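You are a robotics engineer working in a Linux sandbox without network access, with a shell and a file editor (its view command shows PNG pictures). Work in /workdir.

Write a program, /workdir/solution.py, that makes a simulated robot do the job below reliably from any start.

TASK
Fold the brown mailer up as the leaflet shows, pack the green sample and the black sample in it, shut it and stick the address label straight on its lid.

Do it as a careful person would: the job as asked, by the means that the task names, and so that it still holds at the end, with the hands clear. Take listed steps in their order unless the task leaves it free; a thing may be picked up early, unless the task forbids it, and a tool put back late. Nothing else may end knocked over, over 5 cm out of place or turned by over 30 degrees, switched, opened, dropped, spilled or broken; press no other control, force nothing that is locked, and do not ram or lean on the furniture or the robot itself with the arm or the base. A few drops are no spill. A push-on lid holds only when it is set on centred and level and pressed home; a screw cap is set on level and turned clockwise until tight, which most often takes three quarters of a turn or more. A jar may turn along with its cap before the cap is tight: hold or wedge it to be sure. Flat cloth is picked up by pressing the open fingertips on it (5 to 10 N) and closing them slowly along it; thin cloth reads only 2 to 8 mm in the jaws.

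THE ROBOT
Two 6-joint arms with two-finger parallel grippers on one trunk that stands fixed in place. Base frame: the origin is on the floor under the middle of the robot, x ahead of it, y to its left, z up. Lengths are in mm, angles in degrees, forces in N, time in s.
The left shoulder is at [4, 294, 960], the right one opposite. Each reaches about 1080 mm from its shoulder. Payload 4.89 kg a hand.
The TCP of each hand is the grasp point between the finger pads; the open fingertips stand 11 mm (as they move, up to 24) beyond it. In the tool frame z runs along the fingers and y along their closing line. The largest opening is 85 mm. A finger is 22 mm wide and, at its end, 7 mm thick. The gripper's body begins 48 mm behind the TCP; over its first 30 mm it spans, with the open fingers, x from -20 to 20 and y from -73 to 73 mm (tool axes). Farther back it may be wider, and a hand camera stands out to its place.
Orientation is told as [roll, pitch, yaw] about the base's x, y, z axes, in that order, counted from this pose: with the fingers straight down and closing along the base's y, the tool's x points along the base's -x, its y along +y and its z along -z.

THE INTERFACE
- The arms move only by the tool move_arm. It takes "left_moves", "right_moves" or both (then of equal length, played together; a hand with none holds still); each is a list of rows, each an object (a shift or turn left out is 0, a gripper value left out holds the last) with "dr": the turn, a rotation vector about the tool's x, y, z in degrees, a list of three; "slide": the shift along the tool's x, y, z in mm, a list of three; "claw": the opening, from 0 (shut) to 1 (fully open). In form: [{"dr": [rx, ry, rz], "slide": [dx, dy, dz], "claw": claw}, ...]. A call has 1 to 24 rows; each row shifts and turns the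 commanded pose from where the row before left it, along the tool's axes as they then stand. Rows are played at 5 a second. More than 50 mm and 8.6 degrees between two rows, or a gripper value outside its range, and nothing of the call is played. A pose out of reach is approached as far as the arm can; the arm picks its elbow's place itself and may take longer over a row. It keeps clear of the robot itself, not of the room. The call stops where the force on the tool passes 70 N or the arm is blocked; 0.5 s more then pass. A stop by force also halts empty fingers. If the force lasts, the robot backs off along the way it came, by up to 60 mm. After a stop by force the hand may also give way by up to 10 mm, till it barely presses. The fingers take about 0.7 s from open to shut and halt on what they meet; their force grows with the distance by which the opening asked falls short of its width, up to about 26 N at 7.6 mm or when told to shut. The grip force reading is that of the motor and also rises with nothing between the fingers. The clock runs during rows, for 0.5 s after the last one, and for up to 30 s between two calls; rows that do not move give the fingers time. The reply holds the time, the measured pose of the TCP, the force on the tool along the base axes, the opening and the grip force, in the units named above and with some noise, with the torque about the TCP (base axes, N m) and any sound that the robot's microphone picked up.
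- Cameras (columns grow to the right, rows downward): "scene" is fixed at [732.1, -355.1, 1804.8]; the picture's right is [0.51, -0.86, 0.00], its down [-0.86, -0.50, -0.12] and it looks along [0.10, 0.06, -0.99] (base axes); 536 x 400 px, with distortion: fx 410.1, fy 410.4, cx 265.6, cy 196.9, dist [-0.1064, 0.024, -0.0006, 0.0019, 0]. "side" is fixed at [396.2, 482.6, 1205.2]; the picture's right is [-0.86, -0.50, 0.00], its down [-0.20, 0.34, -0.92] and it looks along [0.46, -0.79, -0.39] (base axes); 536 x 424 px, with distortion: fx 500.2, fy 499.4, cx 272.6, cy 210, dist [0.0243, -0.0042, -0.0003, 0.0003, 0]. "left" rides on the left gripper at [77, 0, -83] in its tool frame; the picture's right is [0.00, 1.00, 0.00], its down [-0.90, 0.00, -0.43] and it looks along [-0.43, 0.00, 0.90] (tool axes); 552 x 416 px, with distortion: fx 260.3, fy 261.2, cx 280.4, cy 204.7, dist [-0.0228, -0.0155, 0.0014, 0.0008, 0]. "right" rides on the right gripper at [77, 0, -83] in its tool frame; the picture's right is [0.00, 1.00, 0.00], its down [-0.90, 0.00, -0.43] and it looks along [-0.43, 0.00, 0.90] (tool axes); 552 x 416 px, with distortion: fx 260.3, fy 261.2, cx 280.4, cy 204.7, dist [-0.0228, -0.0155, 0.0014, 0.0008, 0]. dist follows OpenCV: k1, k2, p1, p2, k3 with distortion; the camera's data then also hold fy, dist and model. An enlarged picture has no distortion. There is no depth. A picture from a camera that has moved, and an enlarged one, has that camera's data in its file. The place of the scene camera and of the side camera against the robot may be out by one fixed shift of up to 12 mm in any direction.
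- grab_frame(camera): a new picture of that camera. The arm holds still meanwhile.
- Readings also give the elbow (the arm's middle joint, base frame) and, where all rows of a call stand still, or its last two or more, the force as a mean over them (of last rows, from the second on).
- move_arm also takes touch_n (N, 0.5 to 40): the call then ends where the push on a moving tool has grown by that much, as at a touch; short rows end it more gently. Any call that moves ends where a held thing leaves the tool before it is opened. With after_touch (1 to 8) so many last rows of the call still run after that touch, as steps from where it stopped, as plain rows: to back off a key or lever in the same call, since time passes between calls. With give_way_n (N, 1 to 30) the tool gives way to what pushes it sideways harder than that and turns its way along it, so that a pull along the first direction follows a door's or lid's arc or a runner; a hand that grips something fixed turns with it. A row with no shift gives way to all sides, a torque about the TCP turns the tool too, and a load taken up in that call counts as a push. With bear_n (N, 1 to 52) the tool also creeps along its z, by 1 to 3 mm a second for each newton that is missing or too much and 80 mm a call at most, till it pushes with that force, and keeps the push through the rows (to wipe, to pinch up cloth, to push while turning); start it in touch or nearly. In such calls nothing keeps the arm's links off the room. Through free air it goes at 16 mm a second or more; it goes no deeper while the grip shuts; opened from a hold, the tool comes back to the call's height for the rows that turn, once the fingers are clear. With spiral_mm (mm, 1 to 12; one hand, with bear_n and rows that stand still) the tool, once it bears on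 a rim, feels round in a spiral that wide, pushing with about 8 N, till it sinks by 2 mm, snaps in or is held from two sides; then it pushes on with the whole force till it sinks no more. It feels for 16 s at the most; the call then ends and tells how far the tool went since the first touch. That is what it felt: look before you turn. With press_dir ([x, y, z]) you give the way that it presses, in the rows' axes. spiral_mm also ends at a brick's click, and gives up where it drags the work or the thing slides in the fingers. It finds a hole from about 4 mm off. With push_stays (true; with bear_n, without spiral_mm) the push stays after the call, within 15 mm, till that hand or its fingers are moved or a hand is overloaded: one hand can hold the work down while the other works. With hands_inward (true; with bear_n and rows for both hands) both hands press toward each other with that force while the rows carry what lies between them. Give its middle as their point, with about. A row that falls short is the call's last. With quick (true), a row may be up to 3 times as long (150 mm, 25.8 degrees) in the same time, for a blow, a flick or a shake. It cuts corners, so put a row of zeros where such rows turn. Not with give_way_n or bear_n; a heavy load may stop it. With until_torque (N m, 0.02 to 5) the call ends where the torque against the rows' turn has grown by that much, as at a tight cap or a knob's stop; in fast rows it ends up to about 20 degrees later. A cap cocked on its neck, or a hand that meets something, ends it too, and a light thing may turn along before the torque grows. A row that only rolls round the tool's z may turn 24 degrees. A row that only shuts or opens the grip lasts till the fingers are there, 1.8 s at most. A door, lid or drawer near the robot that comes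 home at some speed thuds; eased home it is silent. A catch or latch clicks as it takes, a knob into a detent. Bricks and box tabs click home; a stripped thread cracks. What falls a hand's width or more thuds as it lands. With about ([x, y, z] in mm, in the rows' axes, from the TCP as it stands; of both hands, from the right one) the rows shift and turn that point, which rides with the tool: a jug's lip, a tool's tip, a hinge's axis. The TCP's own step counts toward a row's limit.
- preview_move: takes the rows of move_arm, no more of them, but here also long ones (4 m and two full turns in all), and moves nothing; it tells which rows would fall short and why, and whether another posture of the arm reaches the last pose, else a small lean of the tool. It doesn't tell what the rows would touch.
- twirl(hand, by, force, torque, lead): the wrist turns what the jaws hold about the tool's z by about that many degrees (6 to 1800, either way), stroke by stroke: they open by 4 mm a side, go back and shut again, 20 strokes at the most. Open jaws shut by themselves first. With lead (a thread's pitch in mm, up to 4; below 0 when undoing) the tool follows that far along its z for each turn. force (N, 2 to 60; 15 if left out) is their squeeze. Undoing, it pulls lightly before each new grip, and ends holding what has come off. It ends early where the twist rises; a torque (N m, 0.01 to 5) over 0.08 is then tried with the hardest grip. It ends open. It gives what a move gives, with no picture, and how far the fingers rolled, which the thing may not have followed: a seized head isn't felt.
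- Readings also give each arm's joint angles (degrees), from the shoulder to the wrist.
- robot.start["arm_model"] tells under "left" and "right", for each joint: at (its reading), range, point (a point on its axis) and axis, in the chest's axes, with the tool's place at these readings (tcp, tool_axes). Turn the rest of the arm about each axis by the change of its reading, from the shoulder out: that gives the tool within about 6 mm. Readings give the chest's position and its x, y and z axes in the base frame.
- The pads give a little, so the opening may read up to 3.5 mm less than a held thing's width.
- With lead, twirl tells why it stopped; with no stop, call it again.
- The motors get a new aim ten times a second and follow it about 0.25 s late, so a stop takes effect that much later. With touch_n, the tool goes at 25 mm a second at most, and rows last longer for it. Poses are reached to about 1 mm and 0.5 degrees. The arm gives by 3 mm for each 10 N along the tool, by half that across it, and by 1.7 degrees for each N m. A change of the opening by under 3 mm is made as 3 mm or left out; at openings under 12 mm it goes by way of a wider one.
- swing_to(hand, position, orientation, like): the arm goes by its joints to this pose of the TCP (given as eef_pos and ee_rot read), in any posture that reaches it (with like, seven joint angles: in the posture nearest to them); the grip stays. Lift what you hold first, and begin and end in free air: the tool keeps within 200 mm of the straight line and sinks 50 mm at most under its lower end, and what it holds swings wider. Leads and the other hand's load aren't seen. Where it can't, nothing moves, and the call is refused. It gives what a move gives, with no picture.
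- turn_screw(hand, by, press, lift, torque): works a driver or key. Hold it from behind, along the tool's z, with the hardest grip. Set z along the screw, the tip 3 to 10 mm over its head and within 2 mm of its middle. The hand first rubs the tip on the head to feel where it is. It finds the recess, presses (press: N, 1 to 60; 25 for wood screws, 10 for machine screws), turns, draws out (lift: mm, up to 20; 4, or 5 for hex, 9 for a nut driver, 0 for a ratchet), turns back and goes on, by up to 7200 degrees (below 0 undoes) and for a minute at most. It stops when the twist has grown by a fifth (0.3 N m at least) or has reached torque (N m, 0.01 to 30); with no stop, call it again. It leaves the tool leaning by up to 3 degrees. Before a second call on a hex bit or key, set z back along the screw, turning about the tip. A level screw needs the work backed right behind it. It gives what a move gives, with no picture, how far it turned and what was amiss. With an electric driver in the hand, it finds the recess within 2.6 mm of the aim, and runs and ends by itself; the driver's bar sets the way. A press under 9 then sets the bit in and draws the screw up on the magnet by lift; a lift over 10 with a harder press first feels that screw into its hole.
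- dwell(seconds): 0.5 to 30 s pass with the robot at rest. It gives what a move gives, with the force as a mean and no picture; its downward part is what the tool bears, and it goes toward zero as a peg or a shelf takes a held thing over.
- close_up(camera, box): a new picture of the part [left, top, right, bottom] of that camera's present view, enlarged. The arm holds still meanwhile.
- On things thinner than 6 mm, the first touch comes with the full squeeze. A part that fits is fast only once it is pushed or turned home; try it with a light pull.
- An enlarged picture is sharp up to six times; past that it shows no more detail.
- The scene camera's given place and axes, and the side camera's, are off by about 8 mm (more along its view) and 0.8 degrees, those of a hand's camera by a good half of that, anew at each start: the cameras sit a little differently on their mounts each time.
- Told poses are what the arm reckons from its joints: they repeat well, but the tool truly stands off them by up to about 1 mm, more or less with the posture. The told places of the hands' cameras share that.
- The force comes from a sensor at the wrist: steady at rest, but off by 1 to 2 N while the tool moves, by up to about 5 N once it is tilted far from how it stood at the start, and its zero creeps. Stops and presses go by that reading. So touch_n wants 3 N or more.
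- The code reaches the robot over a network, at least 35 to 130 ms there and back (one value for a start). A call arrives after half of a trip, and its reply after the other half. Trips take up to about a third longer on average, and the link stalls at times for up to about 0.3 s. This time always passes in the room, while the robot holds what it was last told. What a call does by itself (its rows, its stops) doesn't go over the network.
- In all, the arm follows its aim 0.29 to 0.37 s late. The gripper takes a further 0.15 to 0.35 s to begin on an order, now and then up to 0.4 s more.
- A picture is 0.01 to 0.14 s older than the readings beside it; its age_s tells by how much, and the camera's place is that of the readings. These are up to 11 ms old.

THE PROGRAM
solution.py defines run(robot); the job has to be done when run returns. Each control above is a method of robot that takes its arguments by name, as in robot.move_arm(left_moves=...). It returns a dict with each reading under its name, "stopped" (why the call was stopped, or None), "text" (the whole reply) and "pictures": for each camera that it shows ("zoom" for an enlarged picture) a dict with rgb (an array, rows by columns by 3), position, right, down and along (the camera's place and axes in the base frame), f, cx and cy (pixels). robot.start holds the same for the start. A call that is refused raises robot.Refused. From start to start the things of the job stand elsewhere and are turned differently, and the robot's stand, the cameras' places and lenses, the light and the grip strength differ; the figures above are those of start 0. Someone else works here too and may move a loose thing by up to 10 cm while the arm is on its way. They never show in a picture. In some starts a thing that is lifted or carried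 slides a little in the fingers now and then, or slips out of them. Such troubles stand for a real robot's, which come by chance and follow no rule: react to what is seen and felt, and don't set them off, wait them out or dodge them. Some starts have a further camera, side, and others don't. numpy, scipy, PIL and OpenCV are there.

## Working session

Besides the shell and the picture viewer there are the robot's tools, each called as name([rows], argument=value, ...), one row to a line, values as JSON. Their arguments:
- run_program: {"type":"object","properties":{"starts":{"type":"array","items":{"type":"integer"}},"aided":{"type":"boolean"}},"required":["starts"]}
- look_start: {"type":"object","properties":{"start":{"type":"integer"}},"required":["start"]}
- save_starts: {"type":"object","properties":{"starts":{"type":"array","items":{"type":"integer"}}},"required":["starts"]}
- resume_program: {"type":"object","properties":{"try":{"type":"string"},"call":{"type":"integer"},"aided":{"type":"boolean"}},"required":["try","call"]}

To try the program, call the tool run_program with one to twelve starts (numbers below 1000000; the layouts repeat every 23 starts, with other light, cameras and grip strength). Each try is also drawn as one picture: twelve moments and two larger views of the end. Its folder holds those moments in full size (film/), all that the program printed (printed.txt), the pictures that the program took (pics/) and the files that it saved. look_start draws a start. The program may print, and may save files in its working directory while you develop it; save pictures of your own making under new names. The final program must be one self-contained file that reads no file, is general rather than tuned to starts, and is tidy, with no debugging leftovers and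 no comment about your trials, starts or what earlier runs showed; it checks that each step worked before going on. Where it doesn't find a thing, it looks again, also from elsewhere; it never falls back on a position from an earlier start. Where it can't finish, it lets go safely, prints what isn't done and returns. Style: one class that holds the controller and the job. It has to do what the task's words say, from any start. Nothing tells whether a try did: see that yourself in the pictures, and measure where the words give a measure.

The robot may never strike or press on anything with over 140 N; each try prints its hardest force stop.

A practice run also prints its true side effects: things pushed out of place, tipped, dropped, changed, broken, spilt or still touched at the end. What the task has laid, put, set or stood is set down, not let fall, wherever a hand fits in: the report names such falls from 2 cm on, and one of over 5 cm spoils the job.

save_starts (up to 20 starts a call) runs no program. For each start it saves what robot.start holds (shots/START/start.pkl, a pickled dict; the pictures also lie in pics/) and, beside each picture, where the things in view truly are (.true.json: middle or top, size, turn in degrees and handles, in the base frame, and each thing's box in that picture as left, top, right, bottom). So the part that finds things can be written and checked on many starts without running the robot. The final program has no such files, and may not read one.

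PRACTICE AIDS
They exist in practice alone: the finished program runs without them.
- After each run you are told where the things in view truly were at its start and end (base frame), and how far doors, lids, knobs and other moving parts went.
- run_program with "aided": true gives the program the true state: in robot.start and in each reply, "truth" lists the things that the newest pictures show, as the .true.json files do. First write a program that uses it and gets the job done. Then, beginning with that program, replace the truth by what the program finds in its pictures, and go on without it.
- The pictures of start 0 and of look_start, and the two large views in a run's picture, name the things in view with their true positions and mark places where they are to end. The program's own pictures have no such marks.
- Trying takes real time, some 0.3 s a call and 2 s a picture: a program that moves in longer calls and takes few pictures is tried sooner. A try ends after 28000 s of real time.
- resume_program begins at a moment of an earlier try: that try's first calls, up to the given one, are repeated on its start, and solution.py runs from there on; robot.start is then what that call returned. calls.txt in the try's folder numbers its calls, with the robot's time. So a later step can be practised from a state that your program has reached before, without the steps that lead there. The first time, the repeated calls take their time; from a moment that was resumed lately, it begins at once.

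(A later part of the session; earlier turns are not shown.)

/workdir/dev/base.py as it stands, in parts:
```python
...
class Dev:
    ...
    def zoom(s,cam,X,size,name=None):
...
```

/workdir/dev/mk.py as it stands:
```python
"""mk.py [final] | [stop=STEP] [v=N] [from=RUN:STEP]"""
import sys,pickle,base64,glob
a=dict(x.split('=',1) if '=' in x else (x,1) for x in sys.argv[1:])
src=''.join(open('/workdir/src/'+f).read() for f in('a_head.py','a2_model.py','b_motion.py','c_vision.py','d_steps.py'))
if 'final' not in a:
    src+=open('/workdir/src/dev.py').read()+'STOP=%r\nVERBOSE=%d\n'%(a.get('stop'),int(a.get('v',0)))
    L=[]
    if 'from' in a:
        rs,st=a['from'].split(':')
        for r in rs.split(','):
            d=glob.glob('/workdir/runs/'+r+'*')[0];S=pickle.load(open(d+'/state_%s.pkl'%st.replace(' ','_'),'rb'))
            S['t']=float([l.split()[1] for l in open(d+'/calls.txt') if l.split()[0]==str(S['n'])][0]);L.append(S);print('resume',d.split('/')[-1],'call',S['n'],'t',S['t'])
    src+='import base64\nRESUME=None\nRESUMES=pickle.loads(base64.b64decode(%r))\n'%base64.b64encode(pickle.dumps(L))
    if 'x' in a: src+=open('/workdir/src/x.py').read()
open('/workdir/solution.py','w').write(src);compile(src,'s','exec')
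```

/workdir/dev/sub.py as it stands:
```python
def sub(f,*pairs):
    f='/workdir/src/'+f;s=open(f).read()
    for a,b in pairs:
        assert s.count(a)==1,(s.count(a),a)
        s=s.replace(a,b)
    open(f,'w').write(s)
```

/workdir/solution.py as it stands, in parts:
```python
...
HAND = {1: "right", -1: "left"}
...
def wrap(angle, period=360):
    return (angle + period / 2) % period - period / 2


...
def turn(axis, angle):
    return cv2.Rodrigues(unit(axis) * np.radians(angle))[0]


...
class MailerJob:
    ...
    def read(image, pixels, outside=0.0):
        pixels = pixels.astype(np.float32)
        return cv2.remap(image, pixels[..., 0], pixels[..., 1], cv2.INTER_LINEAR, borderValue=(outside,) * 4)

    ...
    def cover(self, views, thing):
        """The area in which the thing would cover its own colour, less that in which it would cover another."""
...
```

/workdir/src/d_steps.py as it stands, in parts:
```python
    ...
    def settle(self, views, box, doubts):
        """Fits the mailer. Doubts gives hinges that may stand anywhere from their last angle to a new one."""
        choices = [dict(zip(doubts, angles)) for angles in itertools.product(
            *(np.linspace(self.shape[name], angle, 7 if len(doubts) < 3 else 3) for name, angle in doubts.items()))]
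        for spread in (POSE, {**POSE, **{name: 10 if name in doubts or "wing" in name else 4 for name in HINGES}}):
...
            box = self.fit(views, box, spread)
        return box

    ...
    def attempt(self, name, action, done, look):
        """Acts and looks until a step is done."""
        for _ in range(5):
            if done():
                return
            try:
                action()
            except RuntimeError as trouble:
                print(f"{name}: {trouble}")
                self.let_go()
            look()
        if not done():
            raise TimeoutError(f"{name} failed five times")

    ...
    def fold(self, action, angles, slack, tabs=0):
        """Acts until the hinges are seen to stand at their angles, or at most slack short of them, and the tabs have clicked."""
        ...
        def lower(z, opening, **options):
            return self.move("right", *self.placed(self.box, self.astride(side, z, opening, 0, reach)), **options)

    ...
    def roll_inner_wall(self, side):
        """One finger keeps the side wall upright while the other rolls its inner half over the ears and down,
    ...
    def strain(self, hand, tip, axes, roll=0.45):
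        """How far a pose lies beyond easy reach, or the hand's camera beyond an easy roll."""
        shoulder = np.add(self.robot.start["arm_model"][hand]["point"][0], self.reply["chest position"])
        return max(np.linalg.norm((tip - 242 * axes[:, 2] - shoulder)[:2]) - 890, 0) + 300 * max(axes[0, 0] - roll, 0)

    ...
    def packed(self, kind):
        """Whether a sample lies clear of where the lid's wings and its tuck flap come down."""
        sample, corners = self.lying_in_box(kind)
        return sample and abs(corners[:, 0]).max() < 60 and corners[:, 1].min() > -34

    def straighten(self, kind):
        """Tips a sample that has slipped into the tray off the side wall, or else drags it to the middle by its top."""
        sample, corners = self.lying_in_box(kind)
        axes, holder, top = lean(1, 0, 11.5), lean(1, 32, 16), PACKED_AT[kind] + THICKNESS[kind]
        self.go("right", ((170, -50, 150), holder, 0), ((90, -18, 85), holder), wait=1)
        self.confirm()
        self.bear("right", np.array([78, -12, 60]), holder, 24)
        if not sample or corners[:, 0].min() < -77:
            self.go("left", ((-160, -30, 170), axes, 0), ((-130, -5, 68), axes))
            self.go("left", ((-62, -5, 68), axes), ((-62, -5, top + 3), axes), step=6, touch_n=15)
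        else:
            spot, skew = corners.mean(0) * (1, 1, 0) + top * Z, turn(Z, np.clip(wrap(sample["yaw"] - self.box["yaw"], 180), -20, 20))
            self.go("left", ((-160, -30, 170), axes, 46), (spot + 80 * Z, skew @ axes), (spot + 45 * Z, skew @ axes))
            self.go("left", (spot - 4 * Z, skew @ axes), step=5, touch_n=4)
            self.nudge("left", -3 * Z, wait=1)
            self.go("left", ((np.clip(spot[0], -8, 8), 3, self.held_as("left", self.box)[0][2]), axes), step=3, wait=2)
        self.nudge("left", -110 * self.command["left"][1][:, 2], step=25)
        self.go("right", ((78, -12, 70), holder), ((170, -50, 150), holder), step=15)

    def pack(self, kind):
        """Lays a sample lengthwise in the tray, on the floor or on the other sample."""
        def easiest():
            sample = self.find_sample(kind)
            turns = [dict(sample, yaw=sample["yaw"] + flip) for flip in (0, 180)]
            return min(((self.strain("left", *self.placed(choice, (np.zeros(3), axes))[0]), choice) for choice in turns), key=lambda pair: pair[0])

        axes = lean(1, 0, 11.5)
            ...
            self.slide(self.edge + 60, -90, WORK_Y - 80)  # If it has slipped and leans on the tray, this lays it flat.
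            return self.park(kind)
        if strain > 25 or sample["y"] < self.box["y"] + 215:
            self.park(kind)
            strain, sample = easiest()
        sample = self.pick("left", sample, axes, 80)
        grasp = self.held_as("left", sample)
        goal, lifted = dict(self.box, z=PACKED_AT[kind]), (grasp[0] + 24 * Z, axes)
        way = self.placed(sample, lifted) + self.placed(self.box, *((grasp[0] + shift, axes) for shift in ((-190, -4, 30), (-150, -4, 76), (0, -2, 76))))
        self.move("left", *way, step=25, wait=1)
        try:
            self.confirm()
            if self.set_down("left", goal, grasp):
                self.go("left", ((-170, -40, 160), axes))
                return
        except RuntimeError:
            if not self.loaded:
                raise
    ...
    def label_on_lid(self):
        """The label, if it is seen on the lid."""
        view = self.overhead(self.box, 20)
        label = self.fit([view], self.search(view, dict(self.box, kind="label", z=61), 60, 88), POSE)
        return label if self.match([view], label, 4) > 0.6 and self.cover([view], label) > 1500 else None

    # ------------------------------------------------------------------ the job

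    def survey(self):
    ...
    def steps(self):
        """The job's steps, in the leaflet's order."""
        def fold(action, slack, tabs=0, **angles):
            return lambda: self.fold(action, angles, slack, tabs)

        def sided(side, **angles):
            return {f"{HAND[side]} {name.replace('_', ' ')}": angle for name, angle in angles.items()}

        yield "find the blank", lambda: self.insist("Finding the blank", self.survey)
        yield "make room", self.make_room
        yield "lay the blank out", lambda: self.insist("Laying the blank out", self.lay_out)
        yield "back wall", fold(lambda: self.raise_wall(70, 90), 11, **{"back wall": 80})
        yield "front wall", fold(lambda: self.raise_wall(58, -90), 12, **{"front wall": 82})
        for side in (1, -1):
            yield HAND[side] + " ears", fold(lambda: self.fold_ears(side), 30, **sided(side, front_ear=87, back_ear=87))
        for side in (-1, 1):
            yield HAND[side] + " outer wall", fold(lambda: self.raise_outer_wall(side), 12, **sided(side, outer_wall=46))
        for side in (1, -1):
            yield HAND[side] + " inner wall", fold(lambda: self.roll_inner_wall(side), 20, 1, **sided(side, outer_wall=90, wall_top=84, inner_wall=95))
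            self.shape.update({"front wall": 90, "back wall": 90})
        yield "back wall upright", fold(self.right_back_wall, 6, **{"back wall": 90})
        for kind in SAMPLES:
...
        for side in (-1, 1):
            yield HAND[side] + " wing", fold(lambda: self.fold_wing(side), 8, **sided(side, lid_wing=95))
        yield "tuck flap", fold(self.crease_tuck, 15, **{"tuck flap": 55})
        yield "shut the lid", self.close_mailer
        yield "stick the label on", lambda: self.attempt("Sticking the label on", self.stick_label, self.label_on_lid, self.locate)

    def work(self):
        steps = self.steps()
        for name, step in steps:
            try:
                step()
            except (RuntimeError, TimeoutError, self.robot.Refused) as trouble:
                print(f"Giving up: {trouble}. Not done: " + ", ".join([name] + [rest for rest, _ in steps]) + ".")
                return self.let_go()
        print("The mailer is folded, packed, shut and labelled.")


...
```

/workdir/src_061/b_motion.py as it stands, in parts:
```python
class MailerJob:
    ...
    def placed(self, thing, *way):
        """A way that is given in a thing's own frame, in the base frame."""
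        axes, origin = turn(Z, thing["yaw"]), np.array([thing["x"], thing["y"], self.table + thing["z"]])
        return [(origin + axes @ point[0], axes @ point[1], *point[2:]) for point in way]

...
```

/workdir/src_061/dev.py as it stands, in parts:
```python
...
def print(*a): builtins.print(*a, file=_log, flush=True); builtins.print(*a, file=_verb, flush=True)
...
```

```bash
cd /workdir && for d in runs/064*; do echo "## $d"; sed -n '/pack the green/,$p' $d/log.txt | grep -v "pick left\|FW=.*xxxx" | sed 's/ err(.*//; s/the commanded.*//' | cut -c1-135 | head -34; done
```

```text
## runs/064_start69
== #343 t552 pack the green sample
  #344 lying green sample None m0.00 | true [-256.   98.    7.] yaw -90 tilt 0
Packing the green sample: forced drop
  #364 t580 locate d65 y-150 yaw-90.2
  #365 lying green sample (array([-34.5, -10. ]), -1) m0.69 | true [-34. -13.  10.] yaw 0 tilt 0
  #367 lying green sample (array([-34.5, -10. ]), -1) m0.67 | true [-34. -13.  10.] yaw 0 tilt 0
  #385 t609 locate d65 y-150 yaw-90.1
  #386 lying green sample (array([-10.6,   0.7]), -1) m0.88 | true [-10.   0.  10.] yaw 0 tilt 0
== #386 t609 pack the black sample
  #387 lying black sample None m0.08 | true [-257.  197.    6.] yaw -90 tilt 0
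Packing the black sample: forced drop
  #407 t638 locate d65 y-150 yaw-90.1
  #408 lying black sample None m0.58 | true [-55.   0.  51.] yaw 0 tilt 43
  #410 lying black sample None m0.56 | true [-55.   0.  51.] yaw 0 tilt 43
  #425 t660 locate d64 y-151 yaw-90.1
  #426 lying black sample (array([-34.7,   0.9]), 0) m1.00 | true [-34.   0.  26.] yaw 0 tilt 0
  #428 lying black sample (array([-34.7,   0.9]), 0) m1.00 | true [-34.   0.  26.] yaw 0 tilt 0
  #446 t690 locate d64 y-151 yaw-90.2
  #447 lying black sample (array([-6.7,  3.2]), 0) m1.00 | true [-7.  3. 26.] yaw 0 tilt 0
The mailer is folded, packed, shut and labelled.
## runs/064_start75
== #332 t513 pack the green sample
  #333 lying green sample None m0.00 | true [-257.  200.    7.] yaw -90 tilt 0
Packing the green sample: forced drop
  #353 t540 locate d62 y-151 yaw-90.4
  #354 lying green sample (array([-48.9,  -0.1]), -7) m0.79 | true [-42.  -4.  37.] yaw 0 tilt 47
  #356 lying green sample (array([-48.8,  -0.1]), -7) m0.77 | true [-42.  -4.  37.] yaw 0 tilt 47
  #371 t563 locate d61 y-151 yaw-90.4
  #372 lying green sample (array([-34.1,  -3.5]), 0) m1.00 | true [-32.  -3.  10.] yaw 0 tilt 0
  #374 lying green sample (array([-34.1,  -3.6]), 0) m1.00 | true [-32.  -3.  10.] yaw 0 tilt 0
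  #392 t589 locate d61 y-151 yaw-90.5
  #393 lying green sample (array([-8.3,  3. ]), -1) m1.00 | true [-8.  3. 10.] yaw -1 tilt 0
== #393 t589 pack the black sample
  #394 lying black sample None m0.12 | true [-262.   99.    7.] yaw 84 tilt 0
Packing the black sample: forced drop
  #414 t615 locate d61 y-151 yaw-90.4
  #415 lying black sample None m0.10 | true [-111.    1.   37.] yaw 0 tilt 56
  #425 find FAILED black sample m0.10
  #453 t667 locate d61 y-231 yaw-89.8
  #454 lying black sample None m0.12 | true [-337.  100.    7.] yaw -90 tilt 0
  #467 t683 locate d60 y-152 yaw-90.3
  #489 t710 locate d60 y-152 yaw-90.2
  #490 lying black sample (array([-0.8, -0.1]), 0) m1.00 | true [ 0.  0. 27.] yaw 0 tilt 0
The mailer is folded, packed, shut and labelled.
```

```bash
cd /workdir
cp -r src src_064; python3 - <<'E'
import cv2,numpy as np,glob
a=cv2.imread(sorted(glob.glob('/workdir/runs/062_start101/pics/*zoom.png'))[-1])
f=[x for x in glob.glob('/workdir/tmp/*')+glob.glob('/workdir/*.png') if 'leaf' in x.lower()];print(f)
cv2.imwrite('/workdir/tmp/a.png',a)
E
```

```text
[]
```

View /workdir/tmp/a.png

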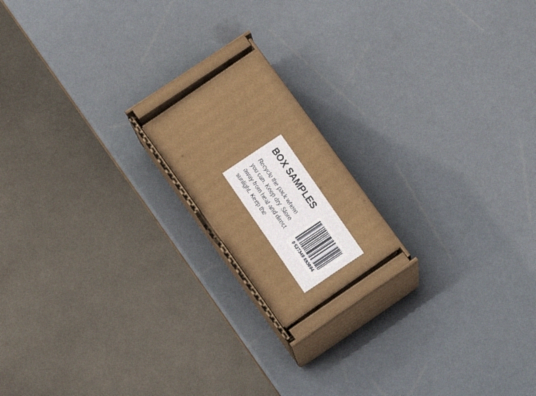

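```bash
cd /workdir && python3 - <<'E'
exec(open('dev/sub.py').read())
sub('d_steps.py',
('''    # ------------------------------------------------------------------ the job
''','''    def label_mailer(self):
        self.attempt("Sticking the label on", self.stick_label, self.label_on_lid, self.locate)
        label = self.label_on_lid()
        if label and abs(wrap(label["yaw"] - self.box["yaw"], 180)) > 5:
            raise RuntimeError("the label sticks, but it isn't straight")

    # ------------------------------------------------------------------ the job
'''),
('''lambda: self.attempt("Sticking the label on", self.stick_label, self.label_on_lid, self.locate)

''','''self.label_mailer

'''),
('''except (RuntimeError, TimeoutError, self.robot.Refused) as trouble:''','''except Exception as trouble:'''),
('''            yield "pack the " + kind, lambda: self.attempt("Packing the " + kind, lambda: self.pack(kind), lambda: self.packed(kind), self.locate)
''','''            yield "pack the " + kind, lambda: self.attempt(
                "Packing the " + kind, lambda: self.pack(kind), lambda: self.packed(kind), self.locate)
'''),
('''            yield HAND[side] + " inner wall", fold(lambda: self.roll_inner_wall(side), 20, 1, **sided(side, outer_wall=90, wall_top=84, inner_wall=95))
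''','''            rolled = sided(side, outer_wall=90, wall_top=84, inner_wall=95)
            yield HAND[side] + " inner wall", fold(lambda: self.roll_inner_wall(side), 20, 1, **rolled)
'''),
('''            box = max(({**box, **angles} for angles in choices), key=lambda choice: self.cover(views, choice) + 3 * sum(choice[name] for name in doubts))
''','''            box = max(({**box, **angles} for angles in choices),
                      key=lambda choice: self.cover(views, choice) + 3 * sum(choice[name] for name in doubts))
'''),
('''            return min(((self.strain("left", *self.placed(choice, (np.zeros(3), axes))[0]), choice) for choice in turns), key=lambda pair: pair[0])
''','''            strains = [self.strain("left", *self.placed(choice, (np.zeros(3), axes))[0]) for choice in turns]
            return min(strains), turns[np.argmin(strains)]
'''),
('''        way = self.placed(sample, lifted) + self.placed(self.box, *((grasp[0] + shift, axes) for shift in ((-190, -4, 30), (-150, -4, 76), (0, -2, 76))))
''','''        over_wall = [(grasp[0] + shift, axes) for shift in ((-190, -4, 30), (-150, -4, 76), (0, -2, 76))]
        way = self.placed(sample, lifted) + self.placed(self.box, *over_wall)
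'''),
('''            spot, skew = corners.mean(0) * (1, 1, 0) + top * Z, turn(Z, np.clip(wrap(sample["yaw"] - self.box["yaw"], 180), -20, 20))
''','''            spot = corners.mean(0) * (1, 1, 0) + top * Z
            skew = turn(Z, np.clip(wrap(sample["yaw"] - self.box["yaw"], 180), -20, 20))
'''))
sub('b_motion.py',('''            except RuntimeError as trouble:
                print(f"Drawing back''','''            except (RuntimeError, self.robot.Refused) as trouble:
                print(f"Drawing back'''))
E
python3 dev/mk.py final; wc solution.py; awk '{print length}' solution.py | sort -n | tail -3 | tr '\n' ' '; python3 -m pyflakes solution.py 2>&1 | head; grep -n "#" solution.py | grep -v "\-\-\-\-"; grep -n -i "truth\|open(\|pickle\|start [0-9]\|trial" solution.py; cp solution.py final_v1.py
```

```text
 1276  8395 69529 solution.py
140 141 147 
python3.13: No module named pyflakes
384:    # A thing is a dict: its kind, x, y, yaw, the height z of its underside, the angles of its hinges and maybe a pitch.
1035:            self.slide(self.edge + 60, -90, WORK_Y - 80)  # If it has slipped and leans on the tray, this lays it flat.grep: warning: stray \ before -
grep: warning: stray \ before -
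grep: warning: stray \ before -
```

run_program(starts=[112,113,114,115,116,117,118,119,120,121,122,123])

```text
start 112: the program ran to its end; ended at 839 s after 522 calls; force stops 0; side effects: none; picture: runs/065_start112/film.png
truly, at the start (base frame, mm): brown mailer middle [719.0, -304.0, 731.0], turned -103.0 degrees; green sample middle [843.0, 79.0, 738.0], turned -107.0 degrees; brown mailer inside top [723.0, -305.0, 733.0], turned -103.0 degrees; black sample middle [900.0, -104.0, 738.0], turned -148.0 degrees; address label middle [788.0, -671.0, 806.0], turned -68.0 degrees; brown mailer right front ear middle [630.0, -384.0, 731.0], turned to -0.0 degrees (shut 90.0, open 0.0); brown mailer right inner wall middle [679.0, -478.0, 731.0], turned to -0.0 degrees (shut 90.0, open 0.0); brown mailer right wall top middle [686.0, -447.0, 731.0], turned to -0.0 degrees (shut 90.0, open 0.0); brown mailer right outer wall middle [694.0, -415.0, 731.0], turned to -0.0 degrees (shut 90.0, open 0.0); brown mailer front wall middle [650.0, -289.0, 731.0], turned to 0.0 degrees (shut 90.0, open 0.0); brown mailer left inner wall middle [759.0, -131.0, 731.0], turned to -0.0 degrees (shut 90.0, open 0.0); brown mailer left front ear middle [673.0, -194.0, 731.0], turned to -0.0 degrees (shut 90.0, open 0.0); brown mailer left wall top middle [752.0, -162.0, 731.0], turned to -0.0 degrees (shut 90.0, open 0.0); brown mailer left outer wall middle [744.0, -194.0, 731.0], turned to -0.0 degrees (shut 90.0, open 0.0); brown mailer right back ear middle [765.0, -415.0, 731.0], turned to 0.0 degrees (shut 90.0, open 0.0); brown mailer back wall middle [788.0, -320.0, 731.0], turned to -0.0 degrees (shut 90.0, open 0.0)
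truly, at the end (base frame, mm): brown mailer middle [661.0, -150.0, 731.0], turned -91.0 degrees; green sample middle [660.0, -151.0, 741.0], turned 89.0 degrees; brown mailer inside top [665.0, -150.0, 733.0], turned -91.0 degrees; black sample middle [661.0, -151.0, 758.0], turned 88.0 degrees; address label middle [661.0, -171.0, 790.0], turned -91.0 degrees; brown mailer right wall top middle [660.0, -231.0, 790.0], turned to 94.4 degrees (shut 90.0, open 0.0); brown mailer left wall top middle [663.0, -70.0, 791.0], turned to 89.1 degrees (shut 90.0, open 0.0); brown mailer right front ear middle [636.0, -230.0, 759.0], turned to 89.3 degrees (shut 90.0, open 0.0); brown mailer left front ear middle [639.0, -70.0, 759.0], turned to 89.3 degrees (shut 90.0, open 0.0); brown mailer right outer wall middle [660.0, -234.0, 761.0], turned to 89.5 degrees (shut 90.0, open 0.0); brown mailer left outer wall middle [663.0, -67.0, 761.0], turned to 89.5 degrees (shut 90.0, open 0.0); brown mailer right inner wall middle [660.0, -227.0, 761.0], turned to 84.9 degrees (shut 90.0, open 0.0); brown mailer right lid wing middle [662.0, -220.0, 768.0], turned to 95.7 degrees (shut 90.0, open 0.0); brown mailer left inner wall middle [663.0, -74.0, 762.0], turned to 90.2 degrees (shut 90.0, open 0.0); brown mailer left lid wing middle [665.0, -81.0, 768.0], turned to 96.2 degrees (shut 90.0, open 0.0); brown mailer right back ear middle [683.0, -231.0, 759.0], turned to 89.3 degrees (shut 90.0, open 0.0)
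truly, parts that move: brown mailer right front ear turns from 90 (shut) to 0 (open) degrees: -0 at the start, -23.2 to 157.9 on the way, 89.3 at the end; brown mailer right inner wall turns from 90 (shut) to 0 (open) degrees: -0 at the start, -0 to 107.9 on the way, 84.9 at the end; brown mailer right wall top turns from 90 (shut) to 0 (open) degrees: -0 at the start, -0.1 to 100.1 on the way, 94.4 at the end; brown mailer right outer wall turns from 90 (shut) to 0 (open) degrees: -0 at the start, -0.3 to 90.5 on the way, 89.5 at the end; brown mailer front wall turns from 90 (shut) to 0 (open) degrees: 0 at the start, 0 to 146.7 on the way, 89.1 at the end; brown mailer left inner wall turns from 90 (shut) to 0 (open) degrees: -0 at the start, -0 to 109.7 on the way, 90.2 at the end; brown mailer left front ear turns from 90 (shut) to 0 (open) degrees: -0 at the start, -23.2 to 159.6 on the way, 89.3 at the end; brown mailer left wall top turns from 90 (shut) to 0 (open) degrees: -0 at the start, -0 to 99.4 on the way, 89.1 at the end
The mailer is folded, packed, shut and labelled.

start 113: the program ran to its end; ended at 972 s after 599 calls; force stops 0; side effects: none; picture: runs/065_start113/film.png
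truly, at the start (base frame, mm): brown mailer middle [757.0, -318.0, 731.0], turned -72.0 degrees; green sample middle [891.0, -32.0, 738.0], turned 10.0 degrees; brown mailer inside top [761.0, -317.0, 733.0], turned -72.0 degrees; black sample middle [960.0, -127.0, 738.0], turned 152.0 degrees; address label middle [886.0, -549.0, 806.0], turned -112.0 degrees; brown mailer right front ear middle [722.0, -432.0, 731.0], turned to -0.0 degrees (shut 90.0, open 0.0); brown mailer front wall middle [690.0, -340.0, 731.0], turned to 0.0 degrees (shut 90.0, open 0.0); brown mailer left inner wall middle [701.0, -149.0, 731.0], turned to -0.0 degrees (shut 90.0, open 0.0); brown mailer right outer wall middle [793.0, -425.0, 731.0], turned to -0.0 degrees (shut 90.0, open 0.0); brown mailer right wall top middle [803.0, -456.0, 731.0], turned to -0.0 degrees (shut 90.0, open 0.0); brown mailer right inner wall middle [813.0, -487.0, 731.0], turned to -0.0 degrees (shut 90.0, open 0.0); brown mailer left wall top middle [711.0, -179.0, 731.0], turned to -0.0 degrees (shut 90.0, open 0.0); brown mailer left front ear middle [661.0, -247.0, 731.0], turned to -0.0 degrees (shut 90.0, open 0.0); brown mailer left outer wall middle [722.0, -211.0, 731.0], turned to -0.0 degrees (shut 90.0, open 0.0)
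truly, at the end (base frame, mm): brown mailer middle [723.0, -271.0, 731.0], turned -82.0 degrees; green sample middle [806.0, 107.0, 738.0], turned -2.0 degrees; brown mailer inside top [727.0, -270.0, 733.0], turned -82.0 degrees; black sample middle [910.0, 107.0, 738.0], turned 180.0 degrees; address label middle [886.0, -549.0, 806.0], turned -112.0 degrees; brown mailer right wall top middle [734.0, -350.0, 791.0], turned to 86.4 degrees (shut 90.0, open 0.0); brown mailer front wall middle [681.0, -277.0, 761.0], turned to 89.9 degrees (shut 90.0, open 0.0); brown mailer right front ear middle [710.0, -353.0, 759.0], turned to 89.8 degrees (shut 90.0, open 0.0); brown mailer tuck flap middle [762.0, -265.0, 896.0], turned to 0.9 degrees (shut 90.0, open 0.0); brown mailer right lid wing middle [777.0, -357.0, 829.0], turned to 0.0 degrees (shut 90.0, open 0.0); brown mailer right inner wall middle [733.0, -346.0, 762.0], turned to 92.9 degrees (shut 90.0, open 0.0); brown mailer right outer wall middle [735.0, -353.0, 761.0], turned to 89.5 degrees (shut 90.0, open 0.0); brown mailer lid middle [764.0, -265.0, 830.0], turned to 0.9 degrees (shut 90.0, open 0.0); brown mailer left lid wing middle [732.0, -195.0, 829.0], turned to 85.8 degrees (shut 90.0, open 0.0); brown mailer right back ear middle [758.0, -347.0, 759.0], turned to 89.6 degrees (shut 90.0, open 0.0); brown mailer left wall top middle [711.0, -191.0, 790.0], turned to 93.9 degrees (shut 90.0, open 0.0)
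truly, parts that move: brown mailer right front ear turns from 90 (shut) to 0 (open) degrees: -0 at the start, -18.6 to 160.2 on the way, 89.8 at the end; brown mailer front wall turns from 90 (shut) to 0 (open) degrees: 0 at the start, 0 to 144.9 on the way, 89.9 at the end; brown mailer left inner wall turns from 90 (shut) to 0 (open) degrees: -0 at the start, -0.4 to 110 on the way, 85.4 at the end; brown mailer right outer wall turns from 90 (shut) to 0 (open) degrees: -0 at the start, -0.3 to 91.9 on the way, 89.5 at the end; brown mailer right wall top turns from 90 (shut) to 0 (open) degrees: -0 at the start, -0 to 99.5 on the way, 86.4 at the end; brown mailer right inner wall turns from 90 (shut) to 0 (open) degrees: -0 at the start, -0 to 108.7 on the way, 92.9 at the end; brown mailer left wall top turns from 90 (shut) to 0 (open) degrees: -0 at the start, -0 to 99.4 on the way, 93.9 at the end; brown mailer left front ear turns from 90 (shut) to 0 (open) degrees: -0 at the start, -18.6 to 158.6 on the way, 89.3 at the end
Packing the green sample: the green sample didn't go into the tray
Packing the green sample: the green sample didn't go into the tray
Packing the green sample: the green sample didn't go into the tray
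Packing the green sample: the green sample didn't go into the tray
Packing the green sample: the green sample didn't go into the tray
Giving up: Packing the green sample failed five times. Not done: pack the green sample, pack the black sample, left wing, right wing, tuck flap, shut the lid, stick the label on.

start 114: the program ran to its end; ended at 817 s after 517 calls; force stops 0; side effects: none; picture: runs/065_start114/film.png
truly, at the start (base frame, mm): brown mailer middle [757.0, -310.0, 731.0], turned -113.0 degrees; green sample middle [784.0, 19.0, 738.0], turned 168.0 degrees; brown mailer inside top [760.0, -312.0, 733.0], turned -113.0 degrees; black sample middle [886.0, -68.0, 738.0], turned -62.0 degrees; address label middle [666.0, -687.0, 806.0], turned -110.0 degrees; brown mailer right inner wall middle [686.0, -474.0, 731.0], turned to -0.0 degrees (shut 90.0, open 0.0); brown mailer right wall top middle [699.0, -444.0, 731.0], turned to -0.0 degrees (shut 90.0, open 0.0); brown mailer right front ear middle [654.0, -373.0, 731.0], turned to -0.0 degrees (shut 90.0, open 0.0); brown mailer right outer wall middle [712.0, -414.0, 731.0], turned to -0.0 degrees (shut 90.0, open 0.0); brown mailer right back ear middle [781.0, -427.0, 731.0], turned to 0.0 degrees (shut 90.0, open 0.0); brown mailer left front ear middle [732.0, -193.0, 731.0], turned to -0.0 degrees (shut 90.0, open 0.0); brown mailer front wall middle [692.0, -282.0, 731.0], turned to 0.0 degrees (shut 90.0, open 0.0); label feeder middle [725.0, -709.0, 767.0], turned -110.0 degrees; brown mailer left inner wall middle [827.0, -147.0, 731.0], turned to -0.0 degrees (shut 90.0, open 0.0); brown mailer left wall top middle [814.0, -176.0, 731.0], turned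 to -0.0 degrees (shut 90.0, open 0.0); brown mailer right lid wing middle [848.0, -451.0, 731.0], turned to 0.0 degrees (shut 90.0, open 0.0)
truly, at the end (base frame, mm): brown mailer middle [658.0, -150.0, 731.0], turned -91.0 degrees; green sample middle [656.0, -149.0, 741.0], turned 88.0 degrees; brown mailer inside top [662.0, -150.0, 733.0], turned -91.0 degrees; black sample middle [658.0, -150.0, 758.0], turned -91.0 degrees; address label middle [658.0, -170.0, 790.0], turned -91.0 degrees; brown mailer right wall top middle [656.0, -230.0, 790.0], turned to 92.6 degrees (shut 90.0, open 0.0); brown mailer left wall top middle [659.0, -70.0, 790.0], turned to 94.0 degrees (shut 90.0, open 0.0); brown mailer right front ear middle [632.0, -229.0, 759.0], turned to 89.3 degrees (shut 90.0, open 0.0); brown mailer left front ear middle [635.0, -69.0, 759.0], turned to 89.3 degrees (shut 90.0, open 0.0); brown mailer right outer wall middle [656.0, -233.0, 761.0], turned to 89.5 degrees (shut 90.0, open 0.0); brown mailer left outer wall middle [659.0, -66.0, 761.0], turned to 89.5 degrees (shut 90.0, open 0.0); brown mailer right inner wall middle [656.0, -226.0, 762.0], turned to 86.7 degrees (shut 90.0, open 0.0); brown mailer right lid wing middle [659.0, -220.0, 768.0], turned to 95.8 degrees (shut 90.0, open 0.0); brown mailer left inner wall middle [659.0, -73.0, 761.0], turned to 85.3 degrees (shut 90.0, open 0.0); brown mailer left lid wing middle [661.0, -80.0, 768.0], turned to 96.0 degrees (shut 90.0, open 0.0); brown mailer right back ear middle [679.0, -230.0, 759.0], turned to 89.3 degrees (shut 90.0, open 0.0)
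truly, parts that move: brown mailer right inner wall turns from 90 (shut) to 0 (open) degrees: -0 at the start, -0 to 109.4 on the way, 86.7 at the end; brown mailer right wall top turns from 90 (shut) to 0 (open) degrees: -0 at the start, -0.4 to 100 on the way, 92.6 at the end; brown mailer right front ear turns from 90 (shut) to 0 (open) degrees: -0 at the start, -16.2 to 162.1 on the way, 89.3 at the end; brown mailer right outer wall turns from 90 (shut) to 0 (open) degrees: -0 at the start, -0.3 to 90.5 on the way, 89.5 at the end; brown mailer right back ear turns from 90 (shut) to 0 (open) degrees: 0 at the start, -14.7 to 152.4 on the way, 89.3 at the end; brown mailer left front ear turns from 90 (shut) to 0 (open) degrees: -0 at the start, -16.2 to 157.2 on the way, 89.3 at the end; brown mailer front wall turns from 90 (shut) to 0 (open) degrees: 0 at the start, 0 to 144 on the way, 89.1 at the end; brown mailer left inner wall turns from 90 (shut) to 0 (open) degrees: -0 at the start, -0 to 108.2 on the way, 85.3 at the end
The mailer is folded, packed, shut and labelled.

start 115: the program ran to its end; ended at 811 s after 522 calls; force stops 0; side effects: none; picture: runs/065_start115/film.png
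truly, at the start (base frame, mm): brown mailer middle [731.0, -270.0, 731.0], turned -95.0 degrees; green sample middle [933.0, 70.0, 738.0], turned 49.0 degrees; brown mailer inside top [735.0, -270.0, 733.0], turned -95.0 degrees; black sample middle [907.0, -84.0, 738.0], turned -73.0 degrees; address label middle [939.0, -631.0, 806.0], turned -89.0 degrees; brown mailer right front ear middle [653.0, -361.0, 731.0], turned to -0.0 degrees (shut 90.0, open 0.0); brown mailer right inner wall middle [715.0, -447.0, 731.0], turned to -0.0 degrees (shut 90.0, open 0.0); brown mailer right wall top middle [718.0, -415.0, 731.0], turned to -0.0 degrees (shut 90.0, open 0.0); brown mailer right outer wall middle [721.0, -383.0, 731.0], turned to -0.0 degrees (shut 90.0, open 0.0); brown mailer front wall middle [661.0, -264.0, 731.0], turned to -0.0 degrees (shut 90.0, open 0.0); brown mailer right back ear middle [791.0, -373.0, 731.0], turned to 0.0 degrees (shut 90.0, open 0.0); brown mailer left inner wall middle [747.0, -93.0, 731.0], turned to -0.0 degrees (shut 90.0, open 0.0); brown mailer left front ear middle [671.0, -167.0, 731.0], turned to -0.0 degrees (shut 90.0, open 0.0); brown mailer left wall top middle [744.0, -125.0, 731.0], turned to -0.0 degrees (shut 90.0, open 0.0); brown mailer back wall middle [802.0, -276.0, 731.0], turned to -0.0 degrees (shut 90.0, open 0.0); brown mailer right lid wing middle [862.0, -375.0, 731.0], turned to 0.0 degrees (shut 90.0, open 0.0)
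truly, at the end (base frame, mm): brown mailer middle [712.0, -148.0, 731.0], turned -90.0 degrees; green sample middle [712.0, -150.0, 741.0], turned -89.0 degrees; brown mailer inside top [716.0, -148.0, 733.0], turned -90.0 degrees; black sample middle [714.0, -149.0, 758.0], turned 90.0 degrees; address label middle [713.0, -170.0, 790.0], turned -90.0 degrees; brown mailer left wall top middle [712.0, -68.0, 790.0], turned to 94.1 degrees (shut 90.0, open 0.0); brown mailer right wall top middle [713.0, -229.0, 791.0], turned to 90.2 degrees (shut 90.0, open 0.0); brown mailer left front ear middle [688.0, -68.0, 759.0], turned to 89.3 degrees (shut 90.0, open 0.0); brown mailer right front ear middle [689.0, -229.0, 759.0], turned to 89.3 degrees (shut 90.0, open 0.0); brown mailer left outer wall middle [712.0, -65.0, 761.0], turned to 89.5 degrees (shut 90.0, open 0.0); brown mailer right outer wall middle [713.0, -232.0, 761.0], turned to 89.5 degrees (shut 90.0, open 0.0); brown mailer left inner wall middle [712.0, -72.0, 761.0], turned to 85.2 degrees (shut 90.0, open 0.0); brown mailer left lid wing middle [714.0, -78.0, 768.0], turned to 95.7 degrees (shut 90.0, open 0.0); brown mailer right inner wall middle [713.0, -225.0, 762.0], turned to 89.1 degrees (shut 90.0, open 0.0); brown mailer right lid wing middle [715.0, -218.0, 768.0], turned to 95.7 degrees (shut 90.0, open 0.0); brown mailer left back ear middle [735.0, -68.0, 759.0], turned to 89.3 degrees (shut 90.0, open 0.0)
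truly, parts that move: brown mailer right front ear turns from 90 (shut) to 0 (open) degrees: -0 at the start, -18.7 to 155 on the way, 89.3 at the end; brown mailer right inner wall turns from 90 (shut) to 0 (open) degrees: -0 at the start, -0 to 99.9 on the way, 89.1 at the end; brown mailer right wall top turns from 90 (shut) to 0 (open) degrees: -0 at the start, -0 to 100.2 on the way, 90.2 at the end; brown mailer right outer wall turns from 90 (shut) to 0 (open) degrees: -0 at the start, -0.3 to 90.5 on the way, 89.5 at the end; brown mailer front wall turns from 90 (shut) to 0 (open) degrees: -0 at the start, -0 to 144.9 on the way, 89.1 at the end; brown mailer right back ear turns from 90 (shut) to 0 (open) degrees: 0 at the start, -23.1 to 154.4 on the way, 89.3 at the end; brown mailer left inner wall turns from 90 (shut) to 0 (open) degrees: -0 at the start, -0.1 to 99.3 on the way, 85.2 at the end; brown mailer left front ear turns from 90 (shut) to 0 (open) degrees: -0 at the start, -18.7 to 155.9 on the way, 89.3 at the end
The mailer is folded, packed, shut and labelled.

start 116: the program ran to its end; ended at 853 s after 524 calls; force stops 0; side effects: none; picture: runs/065_start116/film.png
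truly, at the start (base frame, mm): brown mailer middle [774.0, -383.0, 731.0], turned 65.0 degrees; green sample middle [696.0, 44.0, 738.0], turned -57.0 degrees; brown mailer inside top [770.0, -382.0, 733.0], turned 65.0 degrees; black sample middle [935.0, -135.0, 738.0], turned -139.0 degrees; address label middle [852.0, -631.0, 806.0], turned -58.0 degrees; brown mailer left lid wing middle [608.0, -410.0, 731.0], turned to 0.0 degrees (shut 90.0, open 0.0); brown mailer left back ear middle [670.0, -443.0, 731.0], turned to 0.0 degrees (shut 90.0, open 0.0); brown mailer left inner wall middle [699.0, -545.0, 731.0], turned to -0.0 degrees (shut 90.0, open 0.0); brown mailer left wall top middle [713.0, -516.0, 731.0], turned to -0.0 degrees (shut 90.0, open 0.0); brown mailer left outer wall middle [726.0, -486.0, 731.0], turned to -0.0 degrees (shut 90.0, open 0.0); brown mailer lid middle [646.0, -325.0, 731.0], turned to -0.0 degrees (shut 90.0, open 0.0); brown mailer tuck flap middle [586.0, -298.0, 731.0], turned to -0.0 degrees (shut 90.0, open 0.0); brown mailer back wall middle [709.0, -354.0, 731.0], turned to -0.0 degrees (shut 90.0, open 0.0); brown mailer left front ear middle [796.0, -501.0, 731.0], turned to -0.0 degrees (shut 90.0, open 0.0); brown mailer right lid wing middle [685.0, -241.0, 731.0], turned to 0.0 degrees (shut 90.0, open 0.0); brown mailer front wall middle [838.0, -413.0, 731.0], turned to -0.0 degrees (shut 90.0, open 0.0)
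truly, at the end (base frame, mm): brown mailer middle [664.0, -150.0, 731.0], turned -89.0 degrees; green sample middle [662.0, -149.0, 741.0], turned -90.0 degrees; brown mailer inside top [668.0, -150.0, 733.0], turned -89.0 degrees; black sample middle [664.0, -149.0, 758.0], turned 90.0 degrees; address label middle [665.0, -170.0, 790.0], turned -91.0 degrees; brown mailer left wall top middle [663.0, -70.0, 790.0], turned to 94.0 degrees (shut 90.0, open 0.0); brown mailer right wall top middle [665.0, -230.0, 790.0], turned to 93.1 degrees (shut 90.0, open 0.0); brown mailer left front ear middle [639.0, -70.0, 759.0], turned to 89.3 degrees (shut 90.0, open 0.0); brown mailer right front ear middle [640.0, -230.0, 759.0], turned to 89.3 degrees (shut 90.0, open 0.0); brown mailer left outer wall middle [663.0, -66.0, 761.0], turned to 89.5 degrees (shut 90.0, open 0.0); brown mailer right outer wall middle [665.0, -233.0, 761.0], turned to 89.5 degrees (shut 90.0, open 0.0); brown mailer left inner wall middle [663.0, -73.0, 761.0], turned to 85.3 degrees (shut 90.0, open 0.0); brown mailer left lid wing middle [665.0, -80.0, 768.0], turned to 96.0 degrees (shut 90.0, open 0.0); brown mailer right inner wall middle [665.0, -226.0, 761.0], turned to 86.2 degrees (shut 90.0, open 0.0); brown mailer right lid wing middle [667.0, -220.0, 768.0], turned to 95.3 degrees (shut 90.0, open 0.0); brown mailer left back ear middle [686.0, -69.0, 759.0], turned to 89.3 degrees (shut 90.0, open 0.0)
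truly, parts that move: brown mailer left lid wing turns from 90 (shut) to 0 (open) degrees: 0 at the start, 0 to 168.1 on the way, 96 at the end; brown mailer left back ear turns from 90 (shut) to 0 (open) degrees: 0 at the start, -17.3 to 155 on the way, 89.3 at the end; brown mailer left inner wall turns from 90 (shut) to 0 (open) degrees: -0 at the start, -0 to 99.6 on the way, 85.3 at the end; brown mailer left wall top turns from 90 (shut) to 0 (open) degrees: -0 at the start, -0 to 99.4 on the way, 94 at the end; brown mailer left outer wall turns from 90 (shut) to 0 (open) degrees: -0 at the start, -0.2 to 90.4 on the way, 89.5 at the end; brown mailer lid turns from 90 (shut) to 0 (open) degrees: -0 at the start, -7.5 to 91.5 on the way, 91.5 at the end; brown mailer tuck flap turns from 90 (shut) to 0 (open) degrees: -0 at the start, -0.4 to 125.2 on the way, 88.1 at the end; brown mailer back wall turns from 90 (shut) to 0 (open) degrees: -0 at the start, -0.2 to 144.1 on the way, 91.3 at the end
The mailer is folded, packed, shut and labelled.

start 117: the program ran to its end; ended at 846 s after 524 calls; force stops 0; side effects: none; picture: runs/065_start117/film.png
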